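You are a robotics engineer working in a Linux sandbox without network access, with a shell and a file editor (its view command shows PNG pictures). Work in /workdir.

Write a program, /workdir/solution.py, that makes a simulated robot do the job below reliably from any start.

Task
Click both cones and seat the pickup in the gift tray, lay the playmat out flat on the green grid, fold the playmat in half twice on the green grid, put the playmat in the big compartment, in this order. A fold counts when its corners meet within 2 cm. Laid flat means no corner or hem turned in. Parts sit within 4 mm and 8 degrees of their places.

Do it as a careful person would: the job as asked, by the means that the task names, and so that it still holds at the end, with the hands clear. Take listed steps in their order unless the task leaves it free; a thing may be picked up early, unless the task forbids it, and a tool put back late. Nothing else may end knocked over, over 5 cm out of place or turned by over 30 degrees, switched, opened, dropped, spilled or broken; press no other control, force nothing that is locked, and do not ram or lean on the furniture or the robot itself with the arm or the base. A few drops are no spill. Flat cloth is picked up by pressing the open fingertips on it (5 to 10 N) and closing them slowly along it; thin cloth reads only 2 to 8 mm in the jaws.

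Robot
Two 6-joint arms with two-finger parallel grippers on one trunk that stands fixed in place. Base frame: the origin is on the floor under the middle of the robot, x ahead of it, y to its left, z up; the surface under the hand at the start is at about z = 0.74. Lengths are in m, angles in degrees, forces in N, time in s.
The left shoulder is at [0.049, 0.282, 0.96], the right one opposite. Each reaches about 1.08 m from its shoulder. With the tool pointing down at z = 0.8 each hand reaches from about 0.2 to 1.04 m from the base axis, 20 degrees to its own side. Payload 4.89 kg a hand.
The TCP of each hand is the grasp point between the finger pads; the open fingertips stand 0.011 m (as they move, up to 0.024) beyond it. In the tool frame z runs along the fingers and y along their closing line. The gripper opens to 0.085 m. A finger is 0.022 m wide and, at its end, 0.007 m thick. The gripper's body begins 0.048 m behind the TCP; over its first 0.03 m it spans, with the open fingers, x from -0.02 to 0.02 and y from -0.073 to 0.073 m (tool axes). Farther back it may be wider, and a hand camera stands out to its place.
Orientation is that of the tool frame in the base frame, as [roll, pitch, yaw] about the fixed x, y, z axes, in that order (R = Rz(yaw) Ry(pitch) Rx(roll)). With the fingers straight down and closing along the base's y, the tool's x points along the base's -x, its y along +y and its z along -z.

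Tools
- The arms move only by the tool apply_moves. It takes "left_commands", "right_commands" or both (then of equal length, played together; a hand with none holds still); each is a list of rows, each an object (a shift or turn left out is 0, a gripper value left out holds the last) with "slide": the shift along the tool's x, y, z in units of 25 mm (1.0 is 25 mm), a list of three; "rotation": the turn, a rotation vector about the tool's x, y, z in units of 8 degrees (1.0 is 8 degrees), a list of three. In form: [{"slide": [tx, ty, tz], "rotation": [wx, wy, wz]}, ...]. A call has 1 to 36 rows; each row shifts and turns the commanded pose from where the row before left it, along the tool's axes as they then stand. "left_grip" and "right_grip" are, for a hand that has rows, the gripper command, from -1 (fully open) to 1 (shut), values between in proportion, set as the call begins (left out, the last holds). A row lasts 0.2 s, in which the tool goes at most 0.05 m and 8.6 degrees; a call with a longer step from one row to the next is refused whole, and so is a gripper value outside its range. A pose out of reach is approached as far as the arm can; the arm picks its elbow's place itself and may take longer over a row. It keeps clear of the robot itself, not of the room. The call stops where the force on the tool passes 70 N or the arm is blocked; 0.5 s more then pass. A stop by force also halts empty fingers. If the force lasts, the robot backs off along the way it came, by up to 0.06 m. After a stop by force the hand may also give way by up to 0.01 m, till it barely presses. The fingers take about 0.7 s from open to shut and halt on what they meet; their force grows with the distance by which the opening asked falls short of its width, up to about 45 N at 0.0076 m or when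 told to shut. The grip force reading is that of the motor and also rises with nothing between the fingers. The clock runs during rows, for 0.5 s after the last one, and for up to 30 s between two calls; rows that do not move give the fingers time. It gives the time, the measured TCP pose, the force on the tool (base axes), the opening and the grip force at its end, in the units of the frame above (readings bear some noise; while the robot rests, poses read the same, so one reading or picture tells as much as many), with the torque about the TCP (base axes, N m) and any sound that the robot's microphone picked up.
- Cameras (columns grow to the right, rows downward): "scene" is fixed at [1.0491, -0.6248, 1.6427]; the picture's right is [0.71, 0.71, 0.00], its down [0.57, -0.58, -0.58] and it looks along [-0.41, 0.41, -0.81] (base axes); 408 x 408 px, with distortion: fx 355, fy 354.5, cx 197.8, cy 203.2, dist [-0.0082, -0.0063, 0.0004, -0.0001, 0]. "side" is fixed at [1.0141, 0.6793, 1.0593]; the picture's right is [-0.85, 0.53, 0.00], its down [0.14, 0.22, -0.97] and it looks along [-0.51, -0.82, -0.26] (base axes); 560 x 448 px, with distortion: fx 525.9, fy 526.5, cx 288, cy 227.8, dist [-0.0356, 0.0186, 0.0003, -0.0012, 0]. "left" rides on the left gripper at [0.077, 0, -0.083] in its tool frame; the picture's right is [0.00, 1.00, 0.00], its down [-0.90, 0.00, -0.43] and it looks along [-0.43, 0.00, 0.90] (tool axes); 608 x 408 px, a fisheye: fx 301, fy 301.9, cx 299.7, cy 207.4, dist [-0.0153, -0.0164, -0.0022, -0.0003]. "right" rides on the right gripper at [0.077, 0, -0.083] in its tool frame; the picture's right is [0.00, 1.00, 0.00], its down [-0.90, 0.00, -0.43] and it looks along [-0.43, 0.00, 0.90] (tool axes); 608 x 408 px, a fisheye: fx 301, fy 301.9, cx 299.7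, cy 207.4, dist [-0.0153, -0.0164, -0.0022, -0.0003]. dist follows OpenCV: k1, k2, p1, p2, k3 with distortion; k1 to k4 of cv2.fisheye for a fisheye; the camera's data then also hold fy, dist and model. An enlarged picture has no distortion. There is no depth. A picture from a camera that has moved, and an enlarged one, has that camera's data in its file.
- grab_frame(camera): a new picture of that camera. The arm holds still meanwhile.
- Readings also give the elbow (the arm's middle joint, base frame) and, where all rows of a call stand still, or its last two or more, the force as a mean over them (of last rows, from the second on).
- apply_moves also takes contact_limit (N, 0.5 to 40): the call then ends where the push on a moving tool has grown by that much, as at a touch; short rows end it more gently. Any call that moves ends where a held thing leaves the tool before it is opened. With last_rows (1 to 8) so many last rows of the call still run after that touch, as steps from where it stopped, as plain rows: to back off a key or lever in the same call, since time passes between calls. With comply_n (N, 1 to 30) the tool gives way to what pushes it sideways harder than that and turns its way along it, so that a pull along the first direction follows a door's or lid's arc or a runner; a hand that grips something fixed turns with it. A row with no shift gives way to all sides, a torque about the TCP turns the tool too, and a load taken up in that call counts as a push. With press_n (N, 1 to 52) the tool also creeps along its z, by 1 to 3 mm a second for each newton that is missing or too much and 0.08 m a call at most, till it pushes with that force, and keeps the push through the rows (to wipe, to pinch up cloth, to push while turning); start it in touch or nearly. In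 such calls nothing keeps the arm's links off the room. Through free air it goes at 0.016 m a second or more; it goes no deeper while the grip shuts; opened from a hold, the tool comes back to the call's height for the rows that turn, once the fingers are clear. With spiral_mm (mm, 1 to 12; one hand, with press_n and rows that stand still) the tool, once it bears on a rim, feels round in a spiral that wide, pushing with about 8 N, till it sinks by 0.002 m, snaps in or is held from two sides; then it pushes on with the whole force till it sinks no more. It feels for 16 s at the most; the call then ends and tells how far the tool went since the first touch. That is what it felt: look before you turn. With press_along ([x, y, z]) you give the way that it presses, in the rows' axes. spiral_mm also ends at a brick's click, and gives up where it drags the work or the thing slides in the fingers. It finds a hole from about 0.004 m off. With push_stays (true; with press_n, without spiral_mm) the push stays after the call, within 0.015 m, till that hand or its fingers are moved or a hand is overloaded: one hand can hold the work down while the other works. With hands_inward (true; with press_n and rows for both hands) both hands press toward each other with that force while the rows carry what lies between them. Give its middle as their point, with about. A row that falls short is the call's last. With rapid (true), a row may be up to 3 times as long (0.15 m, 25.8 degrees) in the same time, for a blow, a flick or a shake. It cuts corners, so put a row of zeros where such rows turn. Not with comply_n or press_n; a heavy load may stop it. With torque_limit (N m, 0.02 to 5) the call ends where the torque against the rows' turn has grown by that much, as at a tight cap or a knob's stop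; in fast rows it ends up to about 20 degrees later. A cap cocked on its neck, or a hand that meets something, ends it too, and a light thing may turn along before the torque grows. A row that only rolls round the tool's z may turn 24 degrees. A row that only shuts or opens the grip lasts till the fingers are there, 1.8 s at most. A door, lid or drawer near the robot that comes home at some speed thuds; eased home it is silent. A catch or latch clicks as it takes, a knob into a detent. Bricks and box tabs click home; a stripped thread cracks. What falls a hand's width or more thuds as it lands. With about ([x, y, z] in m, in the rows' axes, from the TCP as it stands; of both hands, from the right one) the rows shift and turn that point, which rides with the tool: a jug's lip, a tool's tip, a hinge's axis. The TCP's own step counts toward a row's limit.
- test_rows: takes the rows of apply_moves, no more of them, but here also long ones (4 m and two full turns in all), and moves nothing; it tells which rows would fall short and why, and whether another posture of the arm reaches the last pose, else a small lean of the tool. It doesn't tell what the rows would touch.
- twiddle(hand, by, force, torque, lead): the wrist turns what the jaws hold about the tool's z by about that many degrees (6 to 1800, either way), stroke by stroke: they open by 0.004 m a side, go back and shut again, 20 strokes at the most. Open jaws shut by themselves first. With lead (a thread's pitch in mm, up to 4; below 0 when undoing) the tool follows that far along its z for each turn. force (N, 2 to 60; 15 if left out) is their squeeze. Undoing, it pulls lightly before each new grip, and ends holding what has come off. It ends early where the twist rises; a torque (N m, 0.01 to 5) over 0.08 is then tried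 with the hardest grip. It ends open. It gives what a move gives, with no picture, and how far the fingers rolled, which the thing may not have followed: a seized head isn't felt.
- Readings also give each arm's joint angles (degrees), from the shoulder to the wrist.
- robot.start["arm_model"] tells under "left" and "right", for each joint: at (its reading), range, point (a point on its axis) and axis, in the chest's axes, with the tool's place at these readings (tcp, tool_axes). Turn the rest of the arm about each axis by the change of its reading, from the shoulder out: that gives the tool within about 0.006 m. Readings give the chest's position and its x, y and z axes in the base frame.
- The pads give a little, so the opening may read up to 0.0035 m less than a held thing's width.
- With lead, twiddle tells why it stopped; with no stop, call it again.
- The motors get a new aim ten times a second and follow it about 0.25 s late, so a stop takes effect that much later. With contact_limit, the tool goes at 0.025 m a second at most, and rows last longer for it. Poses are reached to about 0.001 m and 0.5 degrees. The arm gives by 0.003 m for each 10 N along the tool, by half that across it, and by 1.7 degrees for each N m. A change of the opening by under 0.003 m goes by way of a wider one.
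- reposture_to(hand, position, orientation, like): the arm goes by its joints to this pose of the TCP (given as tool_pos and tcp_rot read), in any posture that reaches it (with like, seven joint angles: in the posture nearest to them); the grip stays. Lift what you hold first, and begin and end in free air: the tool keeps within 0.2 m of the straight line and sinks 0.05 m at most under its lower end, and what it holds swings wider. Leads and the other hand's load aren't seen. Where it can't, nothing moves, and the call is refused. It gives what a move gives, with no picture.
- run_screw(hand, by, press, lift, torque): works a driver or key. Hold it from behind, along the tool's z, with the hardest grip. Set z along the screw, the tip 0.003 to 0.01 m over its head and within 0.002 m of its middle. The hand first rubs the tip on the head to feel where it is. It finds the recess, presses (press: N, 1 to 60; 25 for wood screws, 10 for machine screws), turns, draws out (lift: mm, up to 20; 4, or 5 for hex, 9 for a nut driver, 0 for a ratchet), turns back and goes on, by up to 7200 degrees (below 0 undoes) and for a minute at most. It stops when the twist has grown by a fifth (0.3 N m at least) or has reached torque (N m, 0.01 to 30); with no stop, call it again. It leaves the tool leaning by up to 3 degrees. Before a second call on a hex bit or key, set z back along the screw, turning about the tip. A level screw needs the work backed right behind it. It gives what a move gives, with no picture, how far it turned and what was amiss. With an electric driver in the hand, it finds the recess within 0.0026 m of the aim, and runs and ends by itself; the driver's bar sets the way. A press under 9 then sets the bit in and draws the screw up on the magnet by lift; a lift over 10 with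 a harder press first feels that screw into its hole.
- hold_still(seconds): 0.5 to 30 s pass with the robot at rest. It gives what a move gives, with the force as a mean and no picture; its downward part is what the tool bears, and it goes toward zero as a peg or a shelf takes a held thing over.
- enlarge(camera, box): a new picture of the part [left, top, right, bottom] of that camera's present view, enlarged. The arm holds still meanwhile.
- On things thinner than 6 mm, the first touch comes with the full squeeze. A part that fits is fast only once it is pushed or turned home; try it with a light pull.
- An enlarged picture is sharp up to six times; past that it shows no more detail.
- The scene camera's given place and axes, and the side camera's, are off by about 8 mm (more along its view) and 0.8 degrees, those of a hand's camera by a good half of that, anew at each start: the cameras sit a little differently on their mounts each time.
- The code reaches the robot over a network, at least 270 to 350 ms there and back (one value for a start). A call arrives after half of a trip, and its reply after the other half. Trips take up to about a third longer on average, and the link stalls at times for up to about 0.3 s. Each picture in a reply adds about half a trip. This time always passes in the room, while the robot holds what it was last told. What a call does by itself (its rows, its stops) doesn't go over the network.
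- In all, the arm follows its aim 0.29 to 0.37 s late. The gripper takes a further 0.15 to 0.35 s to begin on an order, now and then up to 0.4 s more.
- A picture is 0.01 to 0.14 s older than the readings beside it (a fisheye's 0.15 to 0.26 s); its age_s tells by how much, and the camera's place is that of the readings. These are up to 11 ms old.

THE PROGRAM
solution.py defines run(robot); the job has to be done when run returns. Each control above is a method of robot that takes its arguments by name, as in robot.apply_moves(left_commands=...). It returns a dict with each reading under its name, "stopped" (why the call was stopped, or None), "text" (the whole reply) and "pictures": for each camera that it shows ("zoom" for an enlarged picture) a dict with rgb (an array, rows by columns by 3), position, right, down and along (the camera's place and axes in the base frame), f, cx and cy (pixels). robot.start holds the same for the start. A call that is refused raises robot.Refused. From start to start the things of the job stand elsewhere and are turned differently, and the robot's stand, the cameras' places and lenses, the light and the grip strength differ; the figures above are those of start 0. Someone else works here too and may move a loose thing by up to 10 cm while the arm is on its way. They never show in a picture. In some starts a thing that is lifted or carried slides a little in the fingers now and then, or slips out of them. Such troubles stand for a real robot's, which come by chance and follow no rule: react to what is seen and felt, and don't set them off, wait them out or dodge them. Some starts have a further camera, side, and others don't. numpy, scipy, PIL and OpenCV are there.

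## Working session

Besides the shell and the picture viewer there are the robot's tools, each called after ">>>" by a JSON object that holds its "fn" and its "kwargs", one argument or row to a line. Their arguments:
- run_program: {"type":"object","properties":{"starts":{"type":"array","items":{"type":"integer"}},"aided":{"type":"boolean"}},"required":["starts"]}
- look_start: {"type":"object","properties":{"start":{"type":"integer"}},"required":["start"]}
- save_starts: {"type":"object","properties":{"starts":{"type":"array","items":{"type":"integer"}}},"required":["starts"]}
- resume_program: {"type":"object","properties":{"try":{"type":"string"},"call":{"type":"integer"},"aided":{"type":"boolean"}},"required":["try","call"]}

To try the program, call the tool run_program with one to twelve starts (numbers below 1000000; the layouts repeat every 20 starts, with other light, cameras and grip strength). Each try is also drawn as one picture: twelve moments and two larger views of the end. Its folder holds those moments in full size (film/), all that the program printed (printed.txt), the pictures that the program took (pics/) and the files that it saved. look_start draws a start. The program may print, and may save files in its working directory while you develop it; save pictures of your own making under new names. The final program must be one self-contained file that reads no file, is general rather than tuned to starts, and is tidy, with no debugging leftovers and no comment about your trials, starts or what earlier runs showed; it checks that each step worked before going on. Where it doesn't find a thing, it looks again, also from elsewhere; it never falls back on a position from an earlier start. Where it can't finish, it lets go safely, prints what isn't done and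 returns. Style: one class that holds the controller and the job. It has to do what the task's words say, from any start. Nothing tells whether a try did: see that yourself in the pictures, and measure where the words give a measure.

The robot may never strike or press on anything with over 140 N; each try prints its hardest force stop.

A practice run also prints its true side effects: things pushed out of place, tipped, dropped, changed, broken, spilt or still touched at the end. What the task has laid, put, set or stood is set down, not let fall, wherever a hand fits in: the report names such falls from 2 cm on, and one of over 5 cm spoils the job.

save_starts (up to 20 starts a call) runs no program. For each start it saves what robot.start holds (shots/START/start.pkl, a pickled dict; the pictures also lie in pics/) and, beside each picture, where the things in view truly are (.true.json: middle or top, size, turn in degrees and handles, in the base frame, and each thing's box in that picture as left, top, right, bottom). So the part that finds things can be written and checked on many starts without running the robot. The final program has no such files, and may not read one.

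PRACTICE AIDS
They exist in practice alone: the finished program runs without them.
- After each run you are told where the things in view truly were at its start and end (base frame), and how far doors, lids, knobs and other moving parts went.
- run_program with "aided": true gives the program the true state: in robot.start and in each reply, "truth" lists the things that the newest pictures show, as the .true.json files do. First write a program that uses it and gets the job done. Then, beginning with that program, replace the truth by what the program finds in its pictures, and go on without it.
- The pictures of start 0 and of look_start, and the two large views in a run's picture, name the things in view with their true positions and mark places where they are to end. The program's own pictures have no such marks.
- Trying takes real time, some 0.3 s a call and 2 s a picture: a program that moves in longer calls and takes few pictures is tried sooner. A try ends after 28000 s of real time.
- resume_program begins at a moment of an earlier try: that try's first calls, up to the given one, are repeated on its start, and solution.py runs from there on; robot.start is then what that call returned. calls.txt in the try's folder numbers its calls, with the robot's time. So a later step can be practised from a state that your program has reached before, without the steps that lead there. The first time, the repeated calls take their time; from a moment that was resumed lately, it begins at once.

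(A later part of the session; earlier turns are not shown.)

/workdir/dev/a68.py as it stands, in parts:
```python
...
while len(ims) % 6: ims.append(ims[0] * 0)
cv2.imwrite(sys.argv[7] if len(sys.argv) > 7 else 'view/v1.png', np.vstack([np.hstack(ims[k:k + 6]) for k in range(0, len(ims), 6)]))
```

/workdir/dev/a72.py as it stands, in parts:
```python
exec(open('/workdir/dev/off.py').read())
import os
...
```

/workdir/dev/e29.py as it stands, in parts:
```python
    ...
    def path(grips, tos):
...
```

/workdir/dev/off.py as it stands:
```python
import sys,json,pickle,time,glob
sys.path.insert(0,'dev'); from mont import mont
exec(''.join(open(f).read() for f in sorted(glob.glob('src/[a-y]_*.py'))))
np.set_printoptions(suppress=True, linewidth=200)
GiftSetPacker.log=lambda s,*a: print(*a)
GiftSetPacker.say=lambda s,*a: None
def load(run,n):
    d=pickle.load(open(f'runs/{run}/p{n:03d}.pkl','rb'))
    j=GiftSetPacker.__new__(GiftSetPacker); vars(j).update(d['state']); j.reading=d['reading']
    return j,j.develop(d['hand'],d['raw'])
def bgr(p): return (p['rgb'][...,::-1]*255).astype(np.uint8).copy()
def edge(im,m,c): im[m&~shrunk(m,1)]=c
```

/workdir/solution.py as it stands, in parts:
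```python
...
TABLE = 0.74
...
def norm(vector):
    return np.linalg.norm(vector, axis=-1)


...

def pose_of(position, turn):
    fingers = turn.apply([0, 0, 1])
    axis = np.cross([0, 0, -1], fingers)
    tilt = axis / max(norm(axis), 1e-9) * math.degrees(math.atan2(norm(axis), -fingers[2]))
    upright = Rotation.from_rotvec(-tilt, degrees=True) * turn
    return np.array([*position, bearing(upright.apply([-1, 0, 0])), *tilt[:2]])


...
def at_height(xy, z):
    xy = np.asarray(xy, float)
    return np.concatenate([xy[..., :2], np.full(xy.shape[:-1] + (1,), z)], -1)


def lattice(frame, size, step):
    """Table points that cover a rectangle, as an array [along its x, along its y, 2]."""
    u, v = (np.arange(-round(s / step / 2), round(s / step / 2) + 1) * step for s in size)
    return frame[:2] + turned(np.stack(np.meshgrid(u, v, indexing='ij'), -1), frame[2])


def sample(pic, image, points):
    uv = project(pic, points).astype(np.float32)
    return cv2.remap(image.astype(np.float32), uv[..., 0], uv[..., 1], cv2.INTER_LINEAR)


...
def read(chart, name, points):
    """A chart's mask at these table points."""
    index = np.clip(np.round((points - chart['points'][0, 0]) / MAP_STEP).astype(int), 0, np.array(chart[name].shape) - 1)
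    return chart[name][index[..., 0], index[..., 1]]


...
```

>>> {"fn": "run_program", "kwargs": {
  "starts": [236,237,238,239,240,241,242,243,244,245,246,247]
}}

```text
start 236: the program ran to its end; ended at 566 s after 282 calls; force stops 0; side effects: none; picture: runs/063_start236/film.png
truly, at the start (base frame, m): gift tray middle [0.657, -0.196, 0.76], turned -171.0 degrees; mini pickup middle [0.496, 0.271, 0.753], turned -15.0 degrees; traffic cone middle [0.673, 0.199, 0.76], turned 109.0 degrees; traffic cone middle [0.483, -0.048, 0.76], turned 108.0 degrees; playmat middle [0.888, 0.286, 0.76], its own corners [[0.792, 0.355, 0.745], [0.861, 0.19, 0.746], [0.984, 0.216, 0.778], [0.918, 0.393, 0.745]], 29% lying open; green grid top [0.65, 0.01, 0.74], turned 90.0 degrees; big compartment top [0.663, -0.234, 0.744], turned -171.0 degrees; toy tray middle [0.628, 0.345, 0.746], turned -81.0 degrees; red plug middle [0.595, 0.582, 0.746], turned 0.0 degrees; supply switch middle [0.791, 0.67, 0.815], turned to -12.0 degrees (shut -12.0, open 12.0); green plug middle [0.645, 0.607, 0.746], turned 0.0 degrees; black plug middle [0.545, 0.625, 0.746], turned 0.0 degrees; yellow plug middle [0.495, 0.577, 0.746], turned 0.0 degrees; mat tray middle [0.886, 0.288, 0.757], turned -73.0 degrees
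truly, at the end (base frame, m): gift tray middle [0.657, -0.191, 0.76], turned -171.0 degrees; mini pickup middle [0.641, -0.078, 0.775], turned 9.0 degrees; traffic cone middle [0.716, -0.066, 0.79], turned 118.0 degrees; traffic cone middle [0.562, -0.091, 0.79], turned 108.0 degrees; playmat middle [0.655, -0.229, 0.749], its own corners [[0.563, -0.162, 0.746], [0.572, -0.164, 0.745], [0.57, -0.159, 0.753], [0.568, -0.163, 0.75]], 27% lying open; green grid top [0.65, 0.01, 0.74], turned 90.0 degrees; big compartment top [0.663, -0.229, 0.744], turned -171.0 degrees; yellow plug middle [0.495, 0.577, 0.746], turned 0.0 degrees; black plug middle [0.545, 0.625, 0.746], turned 0.0 degrees; red plug middle [0.595, 0.582, 0.746], turned 0.0 degrees; green plug middle [0.645, 0.607, 0.746], turned 0.0 degrees; toy tray middle [0.628, 0.345, 0.746], turned -81.0 degrees
truly, parts that move: supply switch turns from -12 (shut) to 12 (open) degrees: -12 at the start, -12 to -12 on the way, -12 at the end
The gift set is packed.

start 237: the program ran to its end; ended at 599 s after 284 calls; force stops 0; side effects: none; picture: runs/063_start237/film.png
truly, at the start (base frame, m): gift tray middle [0.789, -0.393, 0.76], turned -103.0 degrees; mini pickup middle [0.568, 0.278, 0.753], turned 76.0 degrees; traffic cone middle [0.578, 0.053, 0.76], turned 8.0 degrees; traffic cone middle [0.692, 0.123, 0.76], turned 58.0 degrees; playmat middle [0.853, 0.223, 0.76], its own corners [[0.76, 0.296, 0.745], [0.822, 0.129, 0.746], [0.946, 0.15, 0.778], [0.887, 0.33, 0.745]], 28% lying open; green grid top [0.7, -0.04, 0.74], turned 90.0 degrees; big compartment top [0.827, -0.401, 0.744], turned -103.0 degrees; toy tray middle [0.67, 0.307, 0.746], turned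 -92.0 degrees; red plug middle [0.645, 0.532, 0.746], turned 0.0 degrees; yellow plug middle [0.545, 0.527, 0.746], turned 0.0 degrees; mat tray middle [0.851, 0.226, 0.757], turned -75.0 degrees; green plug middle [0.695, 0.557, 0.746], turned 0.0 degrees; black plug middle [0.595, 0.575, 0.746], turned 0.0 degrees; supply switch middle [0.841, 0.62, 0.815], turned to -12.0 degrees (shut -12.0, open 12.0)
truly, at the end (base frame, m): gift tray middle [0.788, -0.389, 0.76], turned -103.0 degrees; mini pickup middle [0.677, -0.362, 0.775], turned -103.0 degrees; traffic cone middle [0.659, -0.439, 0.79], turned 8.0 degrees; traffic cone middle [0.695, -0.287, 0.79], turned 57.0 degrees; playmat middle [0.82, -0.395, 0.749], its own corners [[0.92, -0.342, 0.747], [0.913, -0.344, 0.745], [0.915, -0.341, 0.749], [0.915, -0.337, 0.747]], 27% lying open; green grid top [0.7, -0.04, 0.74], turned 90.0 degrees; big compartment top [0.825, -0.398, 0.744], turned -103.0 degrees; yellow plug middle [0.545, 0.527, 0.746], turned 0.0 degrees; black plug middle [0.595, 0.575, 0.746], turned 0.0 degrees; red plug middle [0.645, 0.532, 0.746], turned 0.0 degrees; green plug middle [0.695, 0.557, 0.746], turned 0.0 degrees; toy tray middle [0.67, 0.307, 0.746], turned -92.0 degrees
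truly, parts that move: supply switch turns from -12 (shut) to 12 (open) degrees: -12 at the start, -12 to -12 on the way, -12 at the end
The gift set is packed.

start 238: the program ran to its end; ended at 569 s after 282 calls; force stops 0; side effects: none; picture: runs/063_start238/film.png
truly, at the start (base frame, m): gift tray middle [0.571, -0.51, 0.76], turned -77.0 degrees; mini pickup middle [0.542, -0.018, 0.753], turned -29.0 degrees; traffic cone middle [0.418, -0.051, 0.76], turned -96.0 degrees; traffic cone middle [0.475, 0.314, 0.764], turned -24.0 degrees; playmat middle [0.719, 0.188, 0.76], its own corners [[0.628, 0.263, 0.745], [0.687, 0.094, 0.746], [0.811, 0.113, 0.778], [0.755, 0.294, 0.745]], 29% lying open; green grid top [0.55, -0.09, 0.74], turned 90.0 degrees; big compartment top [0.608, -0.501, 0.744], turned -77.0 degrees; mat tray middle [0.717, 0.191, 0.757], turned -76.0 degrees; toy tray middle [0.498, 0.282, 0.746], turned -74.0 degrees; supply switch middle [0.69, 0.57, 0.815], turned to -12.0 degrees (shut -12.0, open 12.0); green plug middle [0.545, 0.508, 0.746], turned 0.0 degrees; red plug middle [0.495, 0.483, 0.746], turned 0.0 degrees
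truly, at the end (base frame, m): gift tray middle [0.571, -0.51, 0.76], turned -77.0 degrees; mini pickup middle [0.46, -0.536, 0.775], turned -77.0 degrees; traffic cone middle [0.478, -0.612, 0.79], turned -96.0 degrees; traffic cone middle [0.442, -0.46, 0.79], turned 31.0 degrees; playmat middle [0.602, -0.499, 0.749], its own corners [[0.662, -0.403, 0.747], [0.657, -0.406, 0.745], [0.662, -0.411, 0.75], [0.657, -0.403, 0.748]], 27% lying open; green grid top [0.55, -0.09, 0.74], turned 90.0 degrees; big compartment top [0.608, -0.501, 0.744], turned -77.0 degrees; yellow plug middle [0.395, 0.478, 0.746], turned 0.0 degrees; black plug middle [0.445, 0.525, 0.746], turned 0.0 degrees; red plug middle [0.495, 0.483, 0.746], turned 0.0 degrees; green plug middle [0.545, 0.508, 0.746], turned 0.0 degrees; supply switch middle [0.69, 0.57, 0.815], turned to -12.0 degrees (shut -12.0, open 12.0); toy tray middle [0.498, 0.282, 0.746], turned -74.0 degrees
truly, parts that move: supply switch turns from -12 (shut) to 12 (open) degrees: -12 at the start, -12 to -12 on the way, -12 at the end
The gift set is packed.

start 239: the program ran to its end; ended at 518 s after 241 calls; force stops 0; side effects: none; picture: runs/063_start239/film.png
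truly, at the start (base frame, m): gift tray middle [0.73, -0.484, 0.76], turned -173.0 degrees; mini pickup middle [0.669, 0.293, 0.757], turned -95.0 degrees; traffic cone middle [0.67, 0.211, 0.764], turned -77.0 degrees; traffic cone middle [0.578, 0.064, 0.76], turned -94.0 degrees; playmat middle [0.887, 0.205, 0.76], its own corners [[0.864, 0.321, 0.745], [0.802, 0.153, 0.746], [0.91, 0.089, 0.778], [0.981, 0.264, 0.745]], 29% lying open; green grid top [0.7, -0.09, 0.74], turned 90.0 degrees; big compartment top [0.734, -0.523, 0.744], turned -173.0 degrees; toy tray middle [0.673, 0.295, 0.746], turned -80.0 degrees
truly, at the end (base frame, m): gift tray middle [0.73, -0.485, 0.76], turned -173.0 degrees; mini pickup middle [0.716, -0.372, 0.775], turned -173.0 degrees; traffic cone middle [0.794, -0.362, 0.79], turned -77.0 degrees; traffic cone middle [0.639, -0.381, 0.79], turned -95.0 degrees; playmat middle [0.73, -0.529, 0.749], its own corners [[0.644, -0.456, 0.746], [0.649, -0.461, 0.745], [0.649, -0.455, 0.75], [0.646, -0.456, 0.748]], 27% lying open; green grid top [0.7, -0.09, 0.74], turned 90.0 degrees; big compartment top [0.734, -0.523, 0.744], turned -173.0 degrees; yellow plug middle [0.545, 0.478, 0.746], turned 0.0 degrees; black plug middle [0.595, 0.525, 0.746], turned 0.0 degrees; red plug middle [0.645, 0.483, 0.746], turned 0.0 degrees; green plug middle [0.695, 0.508, 0.746], turned 0.0 degrees; toy tray middle [0.673, 0.295, 0.746], turned -80.0 degrees
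truly, parts that move: supply switch turns from -12 (shut) to 12 (open) degrees: -12 at the start, -12 to -12 on the way, -12 at the end
The gift set is packed.

start 240: the program ran to its end; ended at 498 s after 242 calls; force stops 0; side effects: none; picture: runs/063_start240/film.png
truly, at the start (base frame, m): gift tray middle [0.636, -0.456, 0.76], turned -161.0 degrees; mini pickup middle [0.458, 0.245, 0.753], turned -110.0 degrees; traffic cone middle [0.635, -0.048, 0.76], turned 138.0 degrees; traffic cone middle [0.498, 0.142, 0.76], turned -6.0 degrees; playmat middle [0.842, 0.239, 0.76], its own corners [[0.79, 0.345, 0.745], [0.774, 0.167, 0.746], [0.895, 0.133, 0.778], [0.919, 0.321, 0.745]], 29% lying open; green grid top [0.6, -0.09, 0.74], turned 90.0 degrees; big compartment top [0.648, -0.492, 0.744], turned -161.0 degrees; toy tray middle [0.559, 0.29, 0.746], turned -81.0 degrees; red plug middle [0.545, 0.483, 0.746], turned 0.0 degrees; yellow plug middle [0.445, 0.478, 0.746], turned 0.0 degrees; mat tray middle [0.841, 0.243, 0.757], turned -101.0 degrees; green plug middle [0.595, 0.508, 0.746], turned 0.0 degrees; black plug middle [0.495, 0.525, 0.746], turned 0.0 degrees
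truly, at the end (base frame, m): gift tray middle [0.633, -0.454, 0.76], turned -160.0 degrees; mini pickup middle [0.594, -0.346, 0.775], turned -161.0 degrees; traffic cone middle [0.521, -0.373, 0.79], turned 137.0 degrees; traffic cone middle [0.668, -0.321, 0.79], turned -13.0 degrees; playmat middle [0.644, -0.498, 0.748], its own corners [[0.545, -0.443, 0.746], [0.551, -0.446, 0.745], [0.548, -0.446, 0.752], [0.545, -0.45, 0.751]], 28% lying open; green grid top [0.6, -0.09, 0.74], turned 90.0 degrees; big compartment top [0.646, -0.49, 0.744], turned -160.0 degrees; yellow plug middle [0.445, 0.478, 0.746], turned 0.0 degrees; black plug middle [0.495, 0.525, 0.746], turned 0.0 degrees; red plug middle [0.545, 0.483, 0.746], turned 0.0 degrees; green plug middle [0.595, 0.508, 0.746], turned 0.0 degrees; toy tray middle [0.559, 0.29, 0.746], turned -81.0 degrees; supply switch middle [0.74, 0.57, 0.815], turned to -12.0 degrees (shut -12.0, open 12.0)
truly, parts that move: supply switch turns from -12 (shut) to 12 (open) degrees: -12 at the start, -12 to -12 on the way, -12 at the end
The gift set is packed.

start 241: the program ran to its end; ended at 585 s after 272 calls; force stops 0; side effects: none; picture: runs/063_start241/film.png
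truly, at the start (base frame, m): gift tray middle [0.74, -0.462, 0.76], turned -163.0 degrees; mini pickup middle [0.562, 0.309, 0.753], turned 61.0 degrees; traffic cone middle [0.689, -0.042, 0.76], turned -100.0 degrees; traffic cone middle [0.58, 0.043, 0.76], turned -3.0 degrees; playmat middle [0.842, 0.22, 0.76], its own corners [[0.8, 0.33, 0.745], [0.768, 0.154, 0.746], [0.886, 0.109, 0.778], [0.925, 0.294, 0.745]], 29% lying open; green grid top [0.7, -0.09, 0.74], turned 90.0 degrees; big compartment top [0.751, -0.499, 0.744], turned -163.0 degrees; toy tray middle [0.662, 0.254, 0.746], turned -88.0 degrees
truly, at the end (base frame, m): gift tray middle [0.741, -0.462, 0.76], turned -163.0 degrees; mini pickup middle [0.706, -0.354, 0.775], turned -163.0 degrees; traffic cone middle [0.781, -0.33, 0.79], turned -101.0 degrees; traffic cone middle [0.632, -0.376, 0.79], turned -6.0 degrees; playmat middle [0.746, -0.499, 0.749], its own corners [[0.643, -0.448, 0.745], [0.648, -0.455, 0.745], [0.655, -0.443, 0.752], [0.647, -0.449, 0.748]], 27% lying open; green grid top [0.7, -0.09, 0.74], turned 90.0 degrees; big compartment top [0.752, -0.499, 0.744], turned -163.0 degrees; yellow plug middle [0.545, 0.478, 0.746], turned 0.0 degrees; black plug middle [0.595, 0.525, 0.746], turned 0.0 degrees; red plug middle [0.645, 0.483, 0.746], turned 0.0 degrees; green plug middle [0.695, 0.508, 0.746], turned 0.0 degrees; toy tray middle [0.662, 0.254, 0.746], turned -88.0 degrees
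truly, parts that move: supply switch turns from -12 (shut) to 12 (open) degrees: -12 at the start, -12 to -12 on the way, -12 at the end
The gift set is packed.

start 242: the program ran to its end; ended at 598 s after 289 calls; force stops 0; side effects: none; picture: runs/063_start242/film.png
truly, at the start (base frame, m): gift tray middle [0.625, -0.431, 0.76], turned -109.0 degrees; mini pickup middle [0.469, 0.164, 0.753], turned -56.0 degrees; traffic cone middle [0.464, 0.363, 0.76], turned -154.0 degrees; traffic cone middle [0.427, -0.097, 0.76], turned -95.0 degrees; playmat middle [0.832, 0.215, 0.76], its own corners [[0.763, 0.311, 0.745], [0.776, 0.133, 0.746], [0.902, 0.119, 0.778], [0.894, 0.308, 0.745]], 29% lying open; green grid top [0.6, -0.09, 0.74], turned 90.0 degrees; big compartment top [0.661, -0.443, 0.744], turned -109.0 degrees; toy tray middle [0.565, 0.162, 0.746], turned -90.0 degrees; red plug middle [0.545, 0.483, 0.746], turned 0.0 degrees; mat tray middle [0.831, 0.218, 0.757], turned -91.0 degrees
truly, at the end (base frame, m): gift tray middle [0.624, -0.436, 0.76], turned -108.0 degrees; mini pickup middle [0.516, -0.401, 0.775], turned -108.0 degrees; traffic cone middle [0.54, -0.326, 0.79], turned -154.0 degrees; traffic cone middle [0.491, -0.474, 0.79], turned -100.0 degrees; playmat middle [0.655, -0.445, 0.749], its own corners [[0.758, -0.402, 0.747], [0.753, -0.403, 0.745], [0.757, -0.406, 0.749], [0.758, -0.399, 0.747]], 28% lying open; green grid top [0.6, -0.09, 0.74], turned 90.0 degrees; big compartment top [0.66, -0.448, 0.744], turned -108.0 degrees; yellow plug middle [0.445, 0.478, 0.746], turned 0.0 degrees; black plug middle [0.495, 0.525, 0.746], turned 0.0 degrees; red plug middle [0.545, 0.483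, 0.746], turned 0.0 degrees; green plug middle [0.595, 0.508, 0.746], turned 0.0 degrees; supply switch middle [0.74, 0.57, 0.815], turned to -12.0 degrees (shut -12.0, open 12.0)
truly, parts that move: supply switch turns from -12 (shut) to 12 (open) degrees: -12 at the start, -12 to -12 on the way, -12 at the end
The gift set is packed.

start 243: the program ran to its end; ended at 525 s after 243 calls; force stops 0; side effects: none; picture: runs/063_start243/film.png
truly, at the start (base frame, m): gift tray middle [0.718, -0.3, 0.76], turned 165.0 degrees; mini pickup middle [0.546, 0.255, 0.753], turned -139.0 degrees; traffic cone middle [0.531, -0.047, 0.76], turned 118.0 degrees; traffic cone middle [0.669, 0.029, 0.76], turned -146.0 degrees; playmat middle [0.834, 0.337, 0.76], its own corners [[0.755, 0.424, 0.745], [0.788, 0.248, 0.746], [0.914, 0.249, 0.778], [0.885, 0.436, 0.745]], 29% lying open; green grid top [0.7, 0.01, 0.74], turned 90.0 degrees; big compartment top [0.708, -0.337, 0.744], turned 165.0 degrees; toy tray middle [0.642, 0.395, 0.746], turned -89.0 degrees; mat tray middle [0.832, 0.339, 0.757], turned -85.0 degrees; yellow plug middle [0.545, 0.577, 0.746], turned 0.0 degrees; red plug middle [0.645, 0.582, 0.746], turned 0.0 degrees
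truly, at the end (base frame, m): gift tray middle [0.72, -0.297, 0.76], turned 164.0 degrees; mini pickup middle [0.753, -0.187, 0.775], turned 164.0 degrees; traffic cone middle [0.826, -0.209, 0.79], turned 116.0 degrees; traffic cone middle [0.676, -0.166, 0.79], turned -145.0 degrees; playmat middle [0.7, -0.338, 0.749], its own corners [[0.644, -0.237, 0.747], [0.646, -0.248, 0.745], [0.654, -0.239, 0.75], [0.651, -0.239, 0.748]], 27% lying open; green grid top [0.7, 0.01, 0.74], turned 90.0 degrees; big compartment top [0.709, -0.334, 0.744], turned 164.0 degrees; yellow plug middle [0.545, 0.577, 0.746], turned 0.0 degrees; black plug middle [0.595, 0.625, 0.746], turned 0.0 degrees; red plug middle [0.645, 0.582, 0.746], turned 0.0 degrees; toy tray middle [0.642, 0.395, 0.746], turned -89.0 degrees; green plug middle [0.695, 0.607, 0.746], turned 0.0 degrees
truly, parts that move: supply switch turns from -12 (shut) to 12 (open) degrees: -12 at the start, -12 to -12 on the way, -12 at the end
The gift set is packed.

start 244: the program ran to its end; ended at 585 s after 282 calls; force stops 0; side effects: none; picture: runs/063_start244/film.png
truly, at the start (base frame, m): gift tray middle [0.599, -0.481, 0.76], turned -149.0 degrees; mini pickup middle [0.625, 0.15, 0.753], turned -100.0 degrees; traffic cone middle [0.472, 0.492, 0.76], turned 62.0 degrees; traffic cone middle [0.623, 0.017, 0.76], turned -91.0 degrees; playmat middle [0.78, 0.327, 0.76], its own corners [[0.709, 0.421, 0.745], [0.726, 0.243, 0.746], [0.852, 0.232, 0.778], [0.84, 0.421, 0.745]], 29% lying open; green grid top [0.6, 0.01, 0.74], turned 90.0 degrees; big compartment top [0.619, -0.514, 0.744], turned -149.0 degrees; toy tray middle [0.507, 0.379, 0.746], turned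 -70.0 degrees; mat tray middle [0.779, 0.33, 0.757], turned -90.0 degrees; red plug middle [0.545, 0.582, 0.746], turned 0.0 degrees; green plug middle [0.595, 0.607, 0.746], turned 0.0 degrees; supply switch middle [0.741, 0.67, 0.815], turned to -12.0 degrees (shut -12.0, open 12.0); yellow plug middle [0.445, 0.577, 0.746], turned 0.0 degrees; black plug middle [0.495, 0.625, 0.746], turned 0.0 degrees
truly, at the end (base frame, m): gift tray middle [0.598, -0.481, 0.76], turned -149.0 degrees; mini pickup middle [0.541, -0.384, 0.775], turned -149.0 degrees; traffic cone middle [0.472, -0.424, 0.79], turned 136.0 degrees; traffic cone middle [0.606, -0.344, 0.79], turned -91.0 degrees; playmat middle [0.612, -0.519, 0.749], its own corners [[0.501, -0.489, 0.747], [0.508, -0.49, 0.745], [0.51, -0.486, 0.751], [0.507, -0.489, 0.75]], 27% lying open; green grid top [0.6, 0.01, 0.74], turned 90.0 degrees; big compartment top [0.617, -0.514, 0.744], turned -149.0 degrees; yellow plug middle [0.445, 0.577, 0.746], turned 0.0 degrees; black plug middle [0.495, 0.625, 0.746], turned 0.0 degrees; red plug middle [0.545, 0.582, 0.746], turned 0.0 degrees; toy tray middle [0.507, 0.379, 0.746], turned -70.0 degrees; green plug middle [0.595, 0.607, 0.746], turned 0.0 degrees; supply switch middle [0.741, 0.67, 0.815], turned to -12.0 degrees (shut -12.0, open 12.0)
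truly, parts that move: supply switch turns from -12 (shut) to 12 (open) degrees: -12 at the start, -12 to -12 on the way, -12 at the end
The gift set is packed.

start 245: the program ran to its end; ended at 537 s after 263 calls; force stops 0; side effects: none; picture: runs/063_start245/film.png
truly, at the start (base frame, m): gift tray middle [0.533, -0.251, 0.76], turned 43.0 degrees; mini pickup middle [0.515, 0.098, 0.753], turned 82.0 degrees; traffic cone middle [0.506, 0.021, 0.76], turned 158.0 degrees; traffic cone middle [0.511, 0.424, 0.764], turned -141.0 degrees; playmat middle [0.743, 0.285, 0.76], its own corners [[0.74, 0.403, 0.745], [0.651, 0.248, 0.746], [0.747, 0.167, 0.778], [0.846, 0.328, 0.745]], 29% lying open; green grid top [0.55, 0.01, 0.74], turned 90.0 degrees; big compartment top [0.507, -0.223, 0.744], turned 43.0 degrees; toy tray middle [0.496, 0.355, 0.746], turned -84.0 degrees; mat tray middle [0.744, 0.289, 0.757], turned -125.0 degrees; red plug middle [0.495, 0.583, 0.746], turned 0.0 degrees; green plug middle [0.545, 0.608, 0.746], turned 0.0 degrees; supply switch middle [0.69, 0.67, 0.815], turned to -12.0 degrees (shut -12.0, open 12.0); yellow plug middle [0.395, 0.578, 0.746], turned 0.0 degrees; black plug middle [0.445, 0.625, 0.746], turned 0.0 degrees
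truly, at the end (base frame, m): gift tray middle [0.532, -0.252, 0.76], turned 43.0 degrees; mini pickup middle [0.611, -0.336, 0.775], turned 43.0 degrees; traffic cone middle [0.667, -0.283, 0.79], turned 148.0 degrees; traffic cone middle [0.552, -0.389, 0.79], turned -70.0 degrees; playmat middle [0.503, -0.221, 0.75], its own corners [[0.506, -0.105, 0.75], [0.503, -0.111, 0.748], [0.509, -0.12, 0.753], [0.499, -0.114, 0.753]], 27% lying open; green grid top [0.55, 0.01, 0.74], turned 90.0 degrees; big compartment top [0.506, -0.224, 0.744], turned 43.0 degrees; yellow plug middle [0.395, 0.578, 0.746], turned 0.0 degrees; red plug middle [0.495, 0.583, 0.746], turned 0.0 degrees; black plug middle [0.445, 0.625, 0.746], turned 0.0 degrees; toy tray middle [0.496, 0.355, 0.746], turned -84.0 degrees; green plug middle [0.545, 0.608, 0.746], turned 0.0 degrees; supply switch middle [0.69, 0.67, 0.815], turned to -12.0 degrees (shut -12.0, open 12.0)
truly, parts that move: supply switch turns from -12 (shut) to 12 (open) degrees: -12 at the start, -12 to -12 on the way, -12 at the end
The gift set is packed.

start 246: the program ran to its end; ended at 517 s after 246 calls; force stops 0; side effects: none; picture: runs/063_start246/film.png
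truly, at the start (base frame, m): gift tray middle [0.682, -0.251, 0.76], turned -31.0 degrees; mini pickup middle [0.471, 0.204, 0.753], turned -97.0 degrees; traffic cone middle [0.629, -0.016, 0.76], turned -57.0 degrees; traffic cone middle [0.513, 0.023, 0.76], turned 76.0 degrees; playmat middle [0.857, 0.272, 0.76], its own corners [[0.796, 0.373, 0.745], [0.795, 0.194, 0.746], [0.919, 0.17, 0.778], [0.926, 0.36, 0.745]], 29% lying open; green grid top [0.65, -0.04, 0.74], turned 90.0 degrees; big compartment top [0.702, -0.218, 0.744], turned -31.0 degrees; toy tray middle [0.601, 0.331, 0.746], turned -78.0 degrees; yellow plug middle [0.495, 0.527, 0.746], turned 0.0 degrees; red plug middle [0.595, 0.532, 0.746], turned 0.0 degrees
truly, at the end (base frame, m): gift tray middle [0.68, -0.254, 0.76], turned -31.0 degrees; mini pickup middle [0.622, -0.352, 0.775], turned -30.0 degrees; traffic cone middle [0.555, -0.312, 0.79], turned -56.0 degrees; traffic cone middle [0.689, -0.392, 0.79], turned 76.0 degrees; playmat middle [0.699, -0.217, 0.753], its own corners [[0.664, -0.114, 0.747], [0.664, -0.125, 0.745], [0.673, -0.115, 0.749], [0.669, -0.115, 0.748]], 24% lying open; green grid top [0.65, -0.04, 0.74], turned 90.0 degrees; big compartment top [0.699, -0.221, 0.744], turned -31.0 degrees; yellow plug middle [0.495, 0.527, 0.746], turned 0.0 degrees; black plug middle [0.545, 0.575, 0.746], turned 0.0 degrees; red plug middle [0.595, 0.532, 0.746], turned 0.0 degrees; green plug middle [0.645, 0.557, 0.746], turned 0.0 degrees; toy tray middle [0.601, 0.331, 0.746], turned -78.0 degrees; supply switch middle [0.791, 0.62, 0.815], turned to -12.0 degrees (shut -12.0, open 12.0)
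truly, parts that move: supply switch turns from -12 (shut) to 12 (open) degrees: -12 at the start, -12 to -12 on the way, -12 at the end
The gift set is packed.

start 247: the program ran to its end; ended at 530 s after 252 calls; force stops 0; side effects: none; picture: runs/063_start247/film.png
truly, at the start (base frame, m): gift tray middle [0.651, -0.385, 0.76], turned 20.0 degrees; mini pickup middle [0.582, -0.022, 0.753], turned -90.0 degrees; traffic cone middle [0.669, -0.146, 0.76], turned -173.0 degrees; traffic cone middle [0.611, -0.144, 0.76], turned -142.0 degrees; playmat middle [0.863, 0.142, 0.76], its own corners [[0.829, 0.255, 0.745], [0.784, 0.082, 0.746], [0.898, 0.028, 0.778], [0.952, 0.21, 0.745]], 29% lying open; green grid top [0.65, -0.14, 0.74], turned 90.0 degrees; big compartment top [0.638, -0.349, 0.744], turned 20.0 degrees; toy tray middle [0.64, 0.241, 0.746], turned -86.0 degrees; yellow plug middle [0.495, 0.428, 0.746], turned 0.0 degrees; red plug middle [0.595, 0.433, 0.746], turned 0.0 degrees; mat tray middle [0.863, 0.145, 0.757], turned -110.0 degrees; green plug middle [0.645, 0.458, 0.746], turned 0.0 degrees; black plug middle [0.545, 0.475, 0.746], turned 0.0 degrees
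truly, at the end (base frame, m): gift tray middle [0.648, -0.387, 0.76], turned 20.0 degrees; mini pickup middle [0.688, -0.495, 0.775], turned 20.0 degrees; traffic cone middle [0.614, -0.521, 0.79], turned -173.0 degrees; traffic cone middle [0.76, -0.468, 0.79], turned -140.0 degrees; playmat middle [0.627, -0.355, 0.749], its own corners [[0.526, -0.301, 0.747], [0.531, -0.307, 0.745], [0.534, -0.298, 0.75], [0.527, -0.306, 0.748]], 28% lying open; green grid top [0.65, -0.14, 0.74], turned 90.0 degrees; big compartment top [0.635, -0.351, 0.744], turned 20.0 degrees; yellow plug middle [0.495, 0.428, 0.746], turned 0.0 degrees; black plug middle [0.545, 0.475, 0.746], turned 0.0 degrees; red plug middle [0.595, 0.433, 0.746], turned 0.0 degrees; green plug middle [0.645, 0.458, 0.746], turned 0.0 degrees; supply switch middle [0.79, 0.52, 0.815], turned to -12.0 degrees (shut -12.0, open 12.0); toy tray middle [0.64, 0.241, 0.746], turned -86.0 degrees
truly, parts that move: supply switch turns from -12 (shut) to 12 (open) degrees: -12 at the start, -12 to -12 on the way, -12 at the end
The gift set is packed.
```

```bash
cd /workdir && cat > dev/a73.py <<'EOF'
import numpy as np, itertools, math
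R = {
236: ([0.657,-0.191,-171],[0.641,-0.078,9],[[0.716,-0.066],[0.562,-0.091]],[[0.563,-0.162,0.746],[0.572,-0.164,0.745],[0.57,-0.159,0.753],[0.568,-0.163,0.75]],[0.657,-0.196]),
237: ([0.788,-0.389,-103],[0.677,-0.362,-103],[[0.659,-0.439],[0.695,-0.287]],[[0.92,-0.342,0.747],[0.913,-0.344,0.745],[0.915,-0.341,0.749],[0.915,-0.337,0.747]],[0.789,-0.393]),
238: ([0.571,-0.51,-77],[0.46,-0.536,-77],[[0.478,-0.612],[0.442,-0.46]],[[0.662,-0.403,0.747],[0.657,-0.406,0.745],[0.662,-0.411,0.75],[0.657,-0.403,0.748]],[0.571,-0.51]),
239: ([0.73,-0.485,-173],[0.716,-0.372,-173],[[0.794,-0.362],[0.639,-0.381]],[[0.644,-0.456,0.746],[0.649,-0.461,0.745],[0.649,-0.455,0.75],[0.646,-0.456,0.748]],[0.73,-0.484]),
240: ([0.633,-0.454,-160],[0.594,-0.346,-161],[[0.521,-0.373],[0.668,-0.321]],[[0.545,-0.443,0.746],[0.551,-0.446,0.745],[0.548,-0.446,0.752],[0.545,-0.45,0.751]],[0.636,-0.456]),
241: ([0.741,-0.462,-163],[0.706,-0.354,-163],[[0.781,-0.33],[0.632,-0.376]],[[0.643,-0.448,0.745],[0.648,-0.455,0.745],[0.655,-0.443,0.752],[0.647,-0.449,0.748]],[0.74,-0.462]),
242: ([0.624,-0.436,-108],[0.516,-0.401,-108],[[0.54,-0.326],[0.491,-0.474]],[[0.758,-0.402,0.747],[0.753,-0.403,0.745],[0.757,-0.406,0.749],[0.758,-0.399,0.747]],[0.625,-0.431]),
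243: ([0.72,-0.297,164],[0.753,-0.187,164],[[0.826,-0.209],[0.676,-0.166]],[[0.644,-0.237,0.747],[0.646,-0.248,0.745],[0.654,-0.239,0.75],[0.651,-0.239,0.748]],[0.718,-0.3]),
244: ([0.598,-0.481,-149],[0.541,-0.384,-149],[[0.472,-0.424],[0.606,-0.344]],[[0.501,-0.489,0.747],[0.508,-0.49,0.745],[0.51,-0.486,0.751],[0.507,-0.489,0.75]],[0.599,-0.481]),
245: ([0.532,-0.252,43],[0.611,-0.336,43],[[0.667,-0.283],[0.552,-0.389]],[[0.506,-0.105,0.75],[0.503,-0.111,0.748],[0.509,-0.12,0.753],[0.499,-0.114,0.753]],[0.533,-0.251]),
246: ([0.68,-0.254,-31],[0.622,-0.352,-30],[[0.555,-0.312],[0.689,-0.392]],[[0.664,-0.114,0.747],[0.664,-0.125,0.745],[0.673,-0.115,0.749],[0.669,-0.115,0.748]],[0.682,-0.251]),
247: ([0.648,-0.387,20],[0.688,-0.495,20],[[0.614,-0.521],[0.76,-0.468]],[[0.526,-0.301,0.747],[0.531,-0.307,0.745],[0.534,-0.298,0.75],[0.527,-0.306,0.748]],[0.651,-0.385]),
}
for s,(t,p,cs,c,t0) in R.items():
    a=math.radians(t[2]); M=np.array([[math.cos(a),math.sin(a)],[-math.sin(a),math.cos(a)]])
    loc=lambda q:M@(np.array(q[:2])-t[:2])
    e=[np.linalg.norm(loc(p)-(0,-0.1135))]+[np.linalg.norm(np.abs(loc(q))-(0.0778,0.1135)) for q in cs]
    c=np.array(c)
    print(s,'gap mm',round(1000*max(np.linalg.norm(x-y) for x,y in itertools.combinations(c,2))),'parts mm',np.round(np.array(e)*1000,1),'turn',(p[2]-t[2]+90)%180-90,'tray moved',round(1000*np.linalg.norm(np.array(t[:2])-t0)))
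EOF
python3 dev/a73.py
cat > dev/a74.py <<'EOF'
"""Top-down views of every scan of tidy tries, one row a try."""
exec(open('/workdir/dev/off.py').read())
import os
G = {236:(.65,.01),237:(.7,-.04),238:(.55,-.09),239:(.7,-.09),240:(.6,-.09),241:(.7,-.09),242:(.6,-.09),243:(.7,.01),244:(.6,.01),245:(.55,.01),246:(.65,-.04),247:(.65,-.14)}
def pic_of(f):
    raw = json.load(open(f[:-3] + 'json')); raw['rgb'] = cv2.imread(f)
    return {'rgb': raw['rgb'].astype(np.float32) / 255, 'position': np.array(raw['position']), 'axes': np.stack([raw['right'], raw['down'], raw['along']], 1),
            'focus': np.array([raw['f'], raw.get('fy', raw['f'])]), 'centre': np.array([raw['cx'], raw['cy']]), 'dist': np.array(raw['dist']) if raw.get('model') == 'fisheye' else None}
rows = []
for s, (gx, gy) in G.items():
    ims = []
    for f in sorted(glob.glob(f'runs/063_start{s}/pics/*_right.png')):
        pic = pic_of(f)
        if abs(pic['position'][2] - 1.153) < 0.01 and abs(pic['position'][1] - (gy - 0.13)) < 0.015 and int(os.path.basename(f)[:3]) > 40:
            points = lattice(np.array([gx - 0.01, gy - 0.02, 0]), (0.48, 0.48), 0.002)
            im = (np.clip(sample(pic, pic['rgb'], at_height(points, TABLE + 0.004)), 0, 1)[::-1, ::-1] * 255).astype(np.uint8).copy()
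            ims.append(cv2.putText(cv2.resize(im, (150, 150), interpolation=cv2.INTER_AREA), f'{s} {os.path.basename(f)[:3]}', (2, 11), 0, 0.35, (255, 0, 255)))
    rows.append(ims[1:])
n = max(map(len, rows))
im = np.vstack([np.hstack(r + [r[0] * 0] * (n - len(r))) for r in rows])
cv2.imwrite('view/v1.png', im[:900]); cv2.imwrite('view/v2.png', im[900:]); print(im.shape)
EOF
python3 dev/a74.py; cmp solution.py dev/solution_063.txt && echo same; cat runs/063_start*/printed.txt | sort | uniq -c
```

```text
236 gap mm 10 parts mm [2.  0.7 0.4] turn 0 tray moved 5
237 gap mm 8 parts mm [1.5 0.9 0.7] turn 0 tray moved 4
238 gap mm 10 parts mm [0.6 0.7 0.9] turn 0 tray moved 0
239 gap mm 8 parts mm [0.4 1.1 0.8] turn 0 tray moved 1
240 gap mm 9 parts mm [1.4 1.  0.8] turn -1 tray moved 4
241 gap mm 16 parts mm [1.9 1.4 1.4] turn 0 tray moved 1
242 gap mm 7 parts mm [0.1 0.9 1.4] turn 0 tray moved 5
243 gap mm 13 parts mm [1.9 0.3 0.7] turn 0 tray moved 4
244 gap mm 10 parts mm [1.5 0.9 0.4] turn 0 tray moved 1
245 gap mm 16 parts mm [1.9 1.3 1.1] turn 0 tray moved 1
246 gap mm 14 parts mm [0.8 0.8 1. ] turn 1 tray moved 4
247 gap mm 11 parts mm [1.8 0.8 1. ] turn 0 tray moved 4
(1800, 2100, 3)
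same
     12 The gift set is packed.
```

View /workdir/view/v1.png

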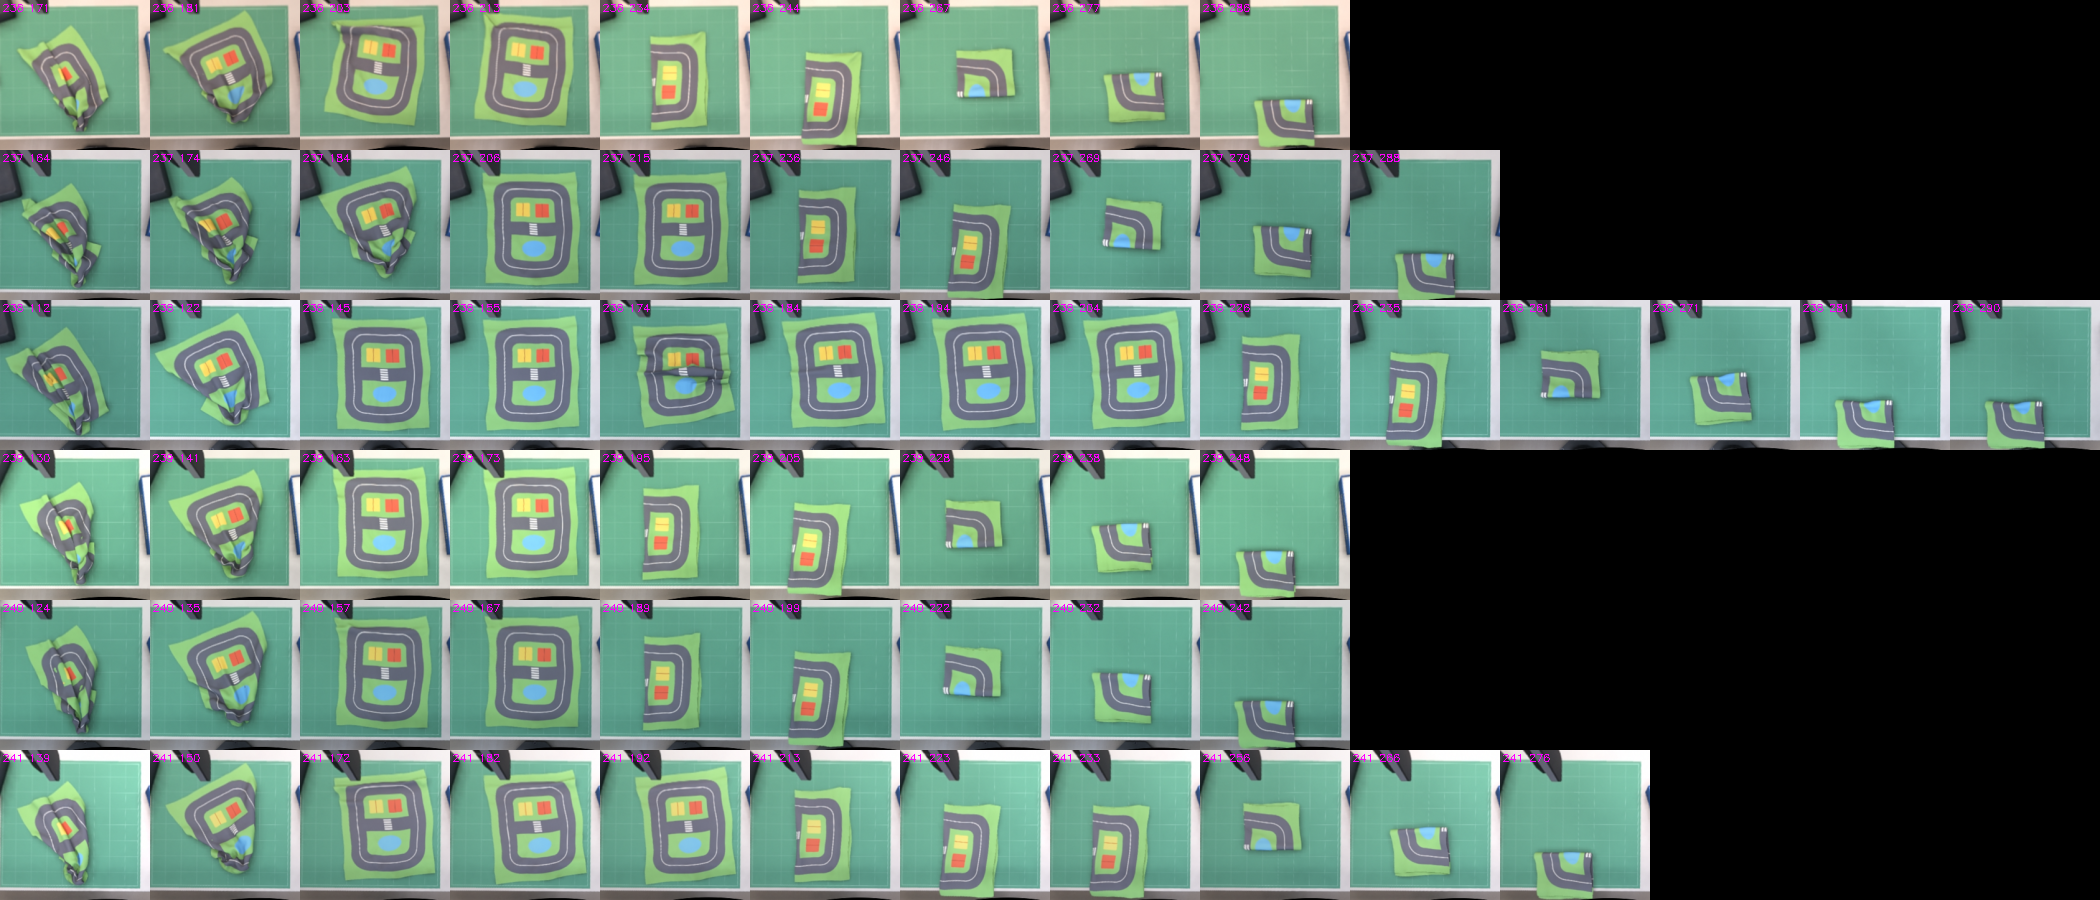

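View /workdir/view/v2.png

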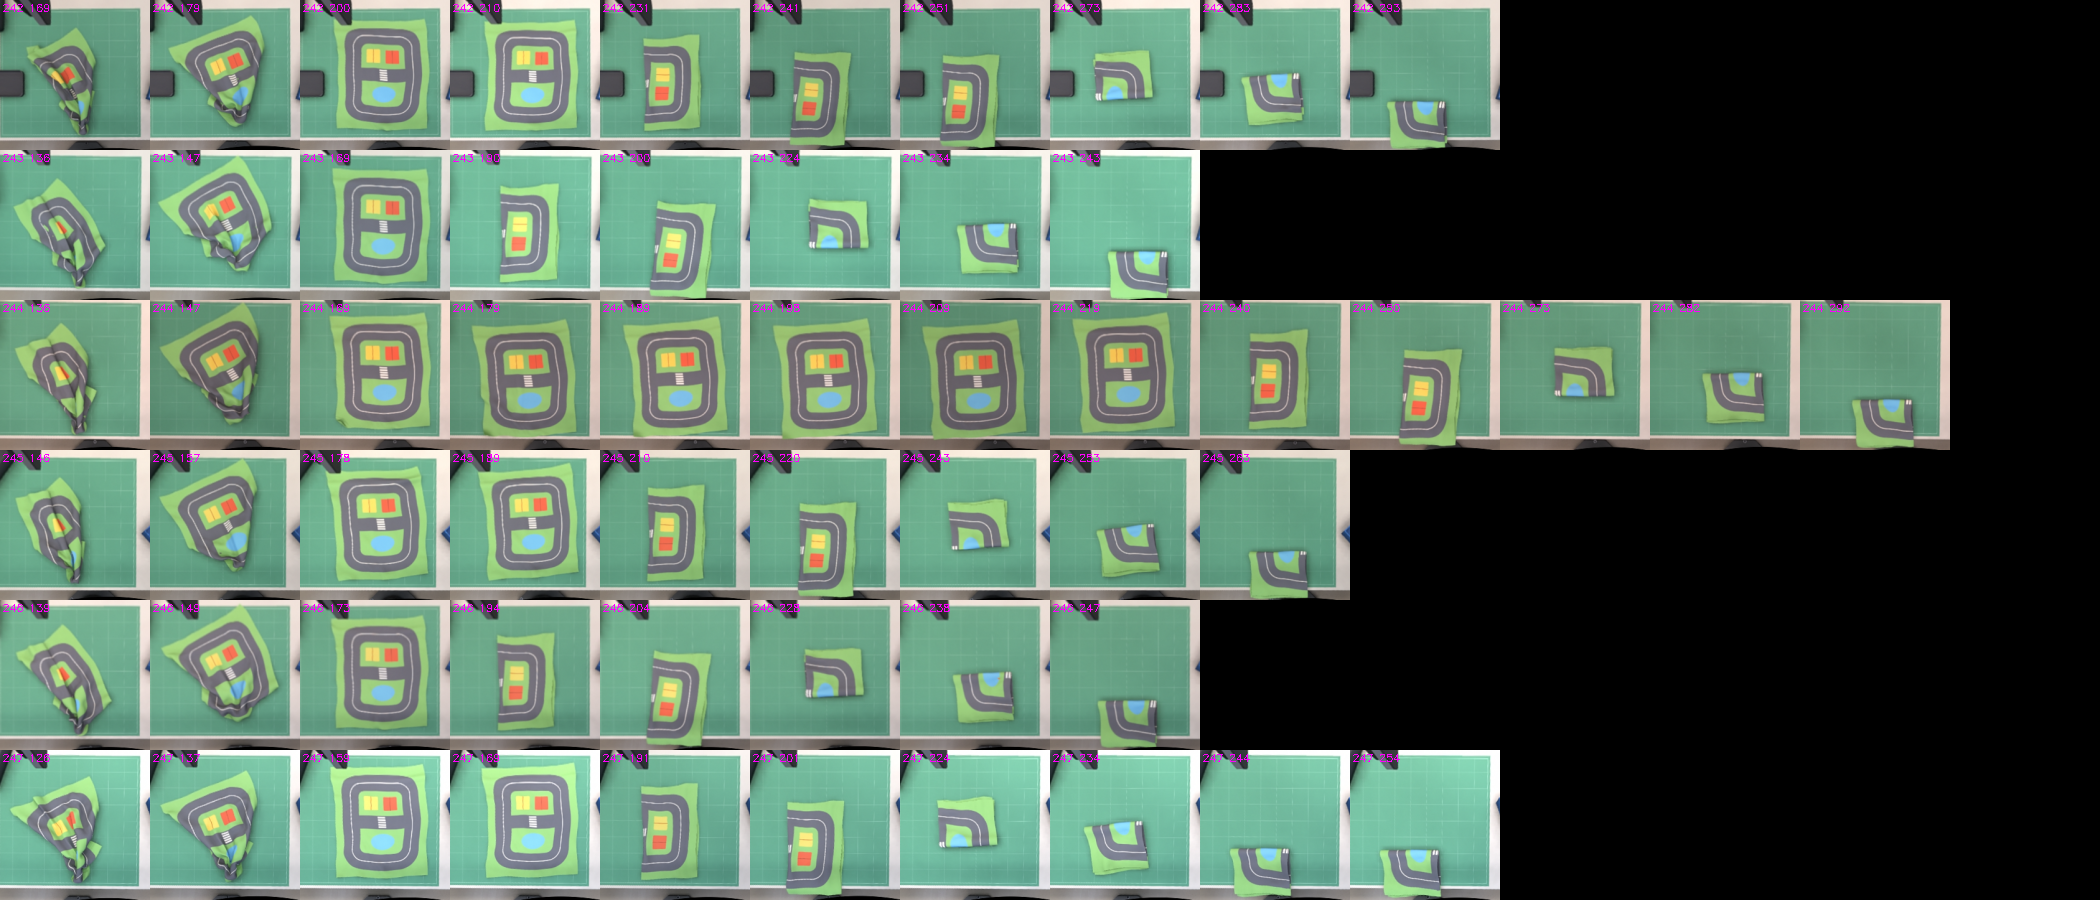

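```bash
cd /workdir && for s in $(seq 236 247); do echo "$s hold_still: $(grep hold_still runs/063_start$s/calls.txt | awk '{printf "%s(%ss) ", $1, $2}')"; done; grep -n "hold_still" solution.py; python3 - <<'EOF'
import cv2, glob, numpy as np
ims=[]
for s in range(236,248):
    f=sorted(glob.glob(f'runs/063_start{s}/pics/*_right.png'))[-1]
    im=cv2.resize(cv2.imread(f),(456,306),interpolation=cv2.INTER_AREA)
    ims.append(cv2.putText(im,f'{s} {f[-13:-10]}',(5,20),0,0.6,(255,0,255),2))
cv2.imwrite('view/v1.png',np.vstack([np.hstack(ims[k:k+4]) for k in range(0,12,4)]))
EOF
```

```text
236 hold_still: 80(149.0s) 
237 hold_still: 70(137.6s) 
238 hold_still: 
239 hold_still: 
240 hold_still: 
241 hold_still: 19(38.1s) 
242 hold_still: 40(72.9s) 74(136.2s) 
243 hold_still: 
244 hold_still: 
245 hold_still: 
246 hold_still: 60(110.0s) 128(250.5s) 
247 hold_still: 
455:            self.reading = dict(self.robot.hold_still(seconds=0.8), stopped=self.reading['stopped'])
```

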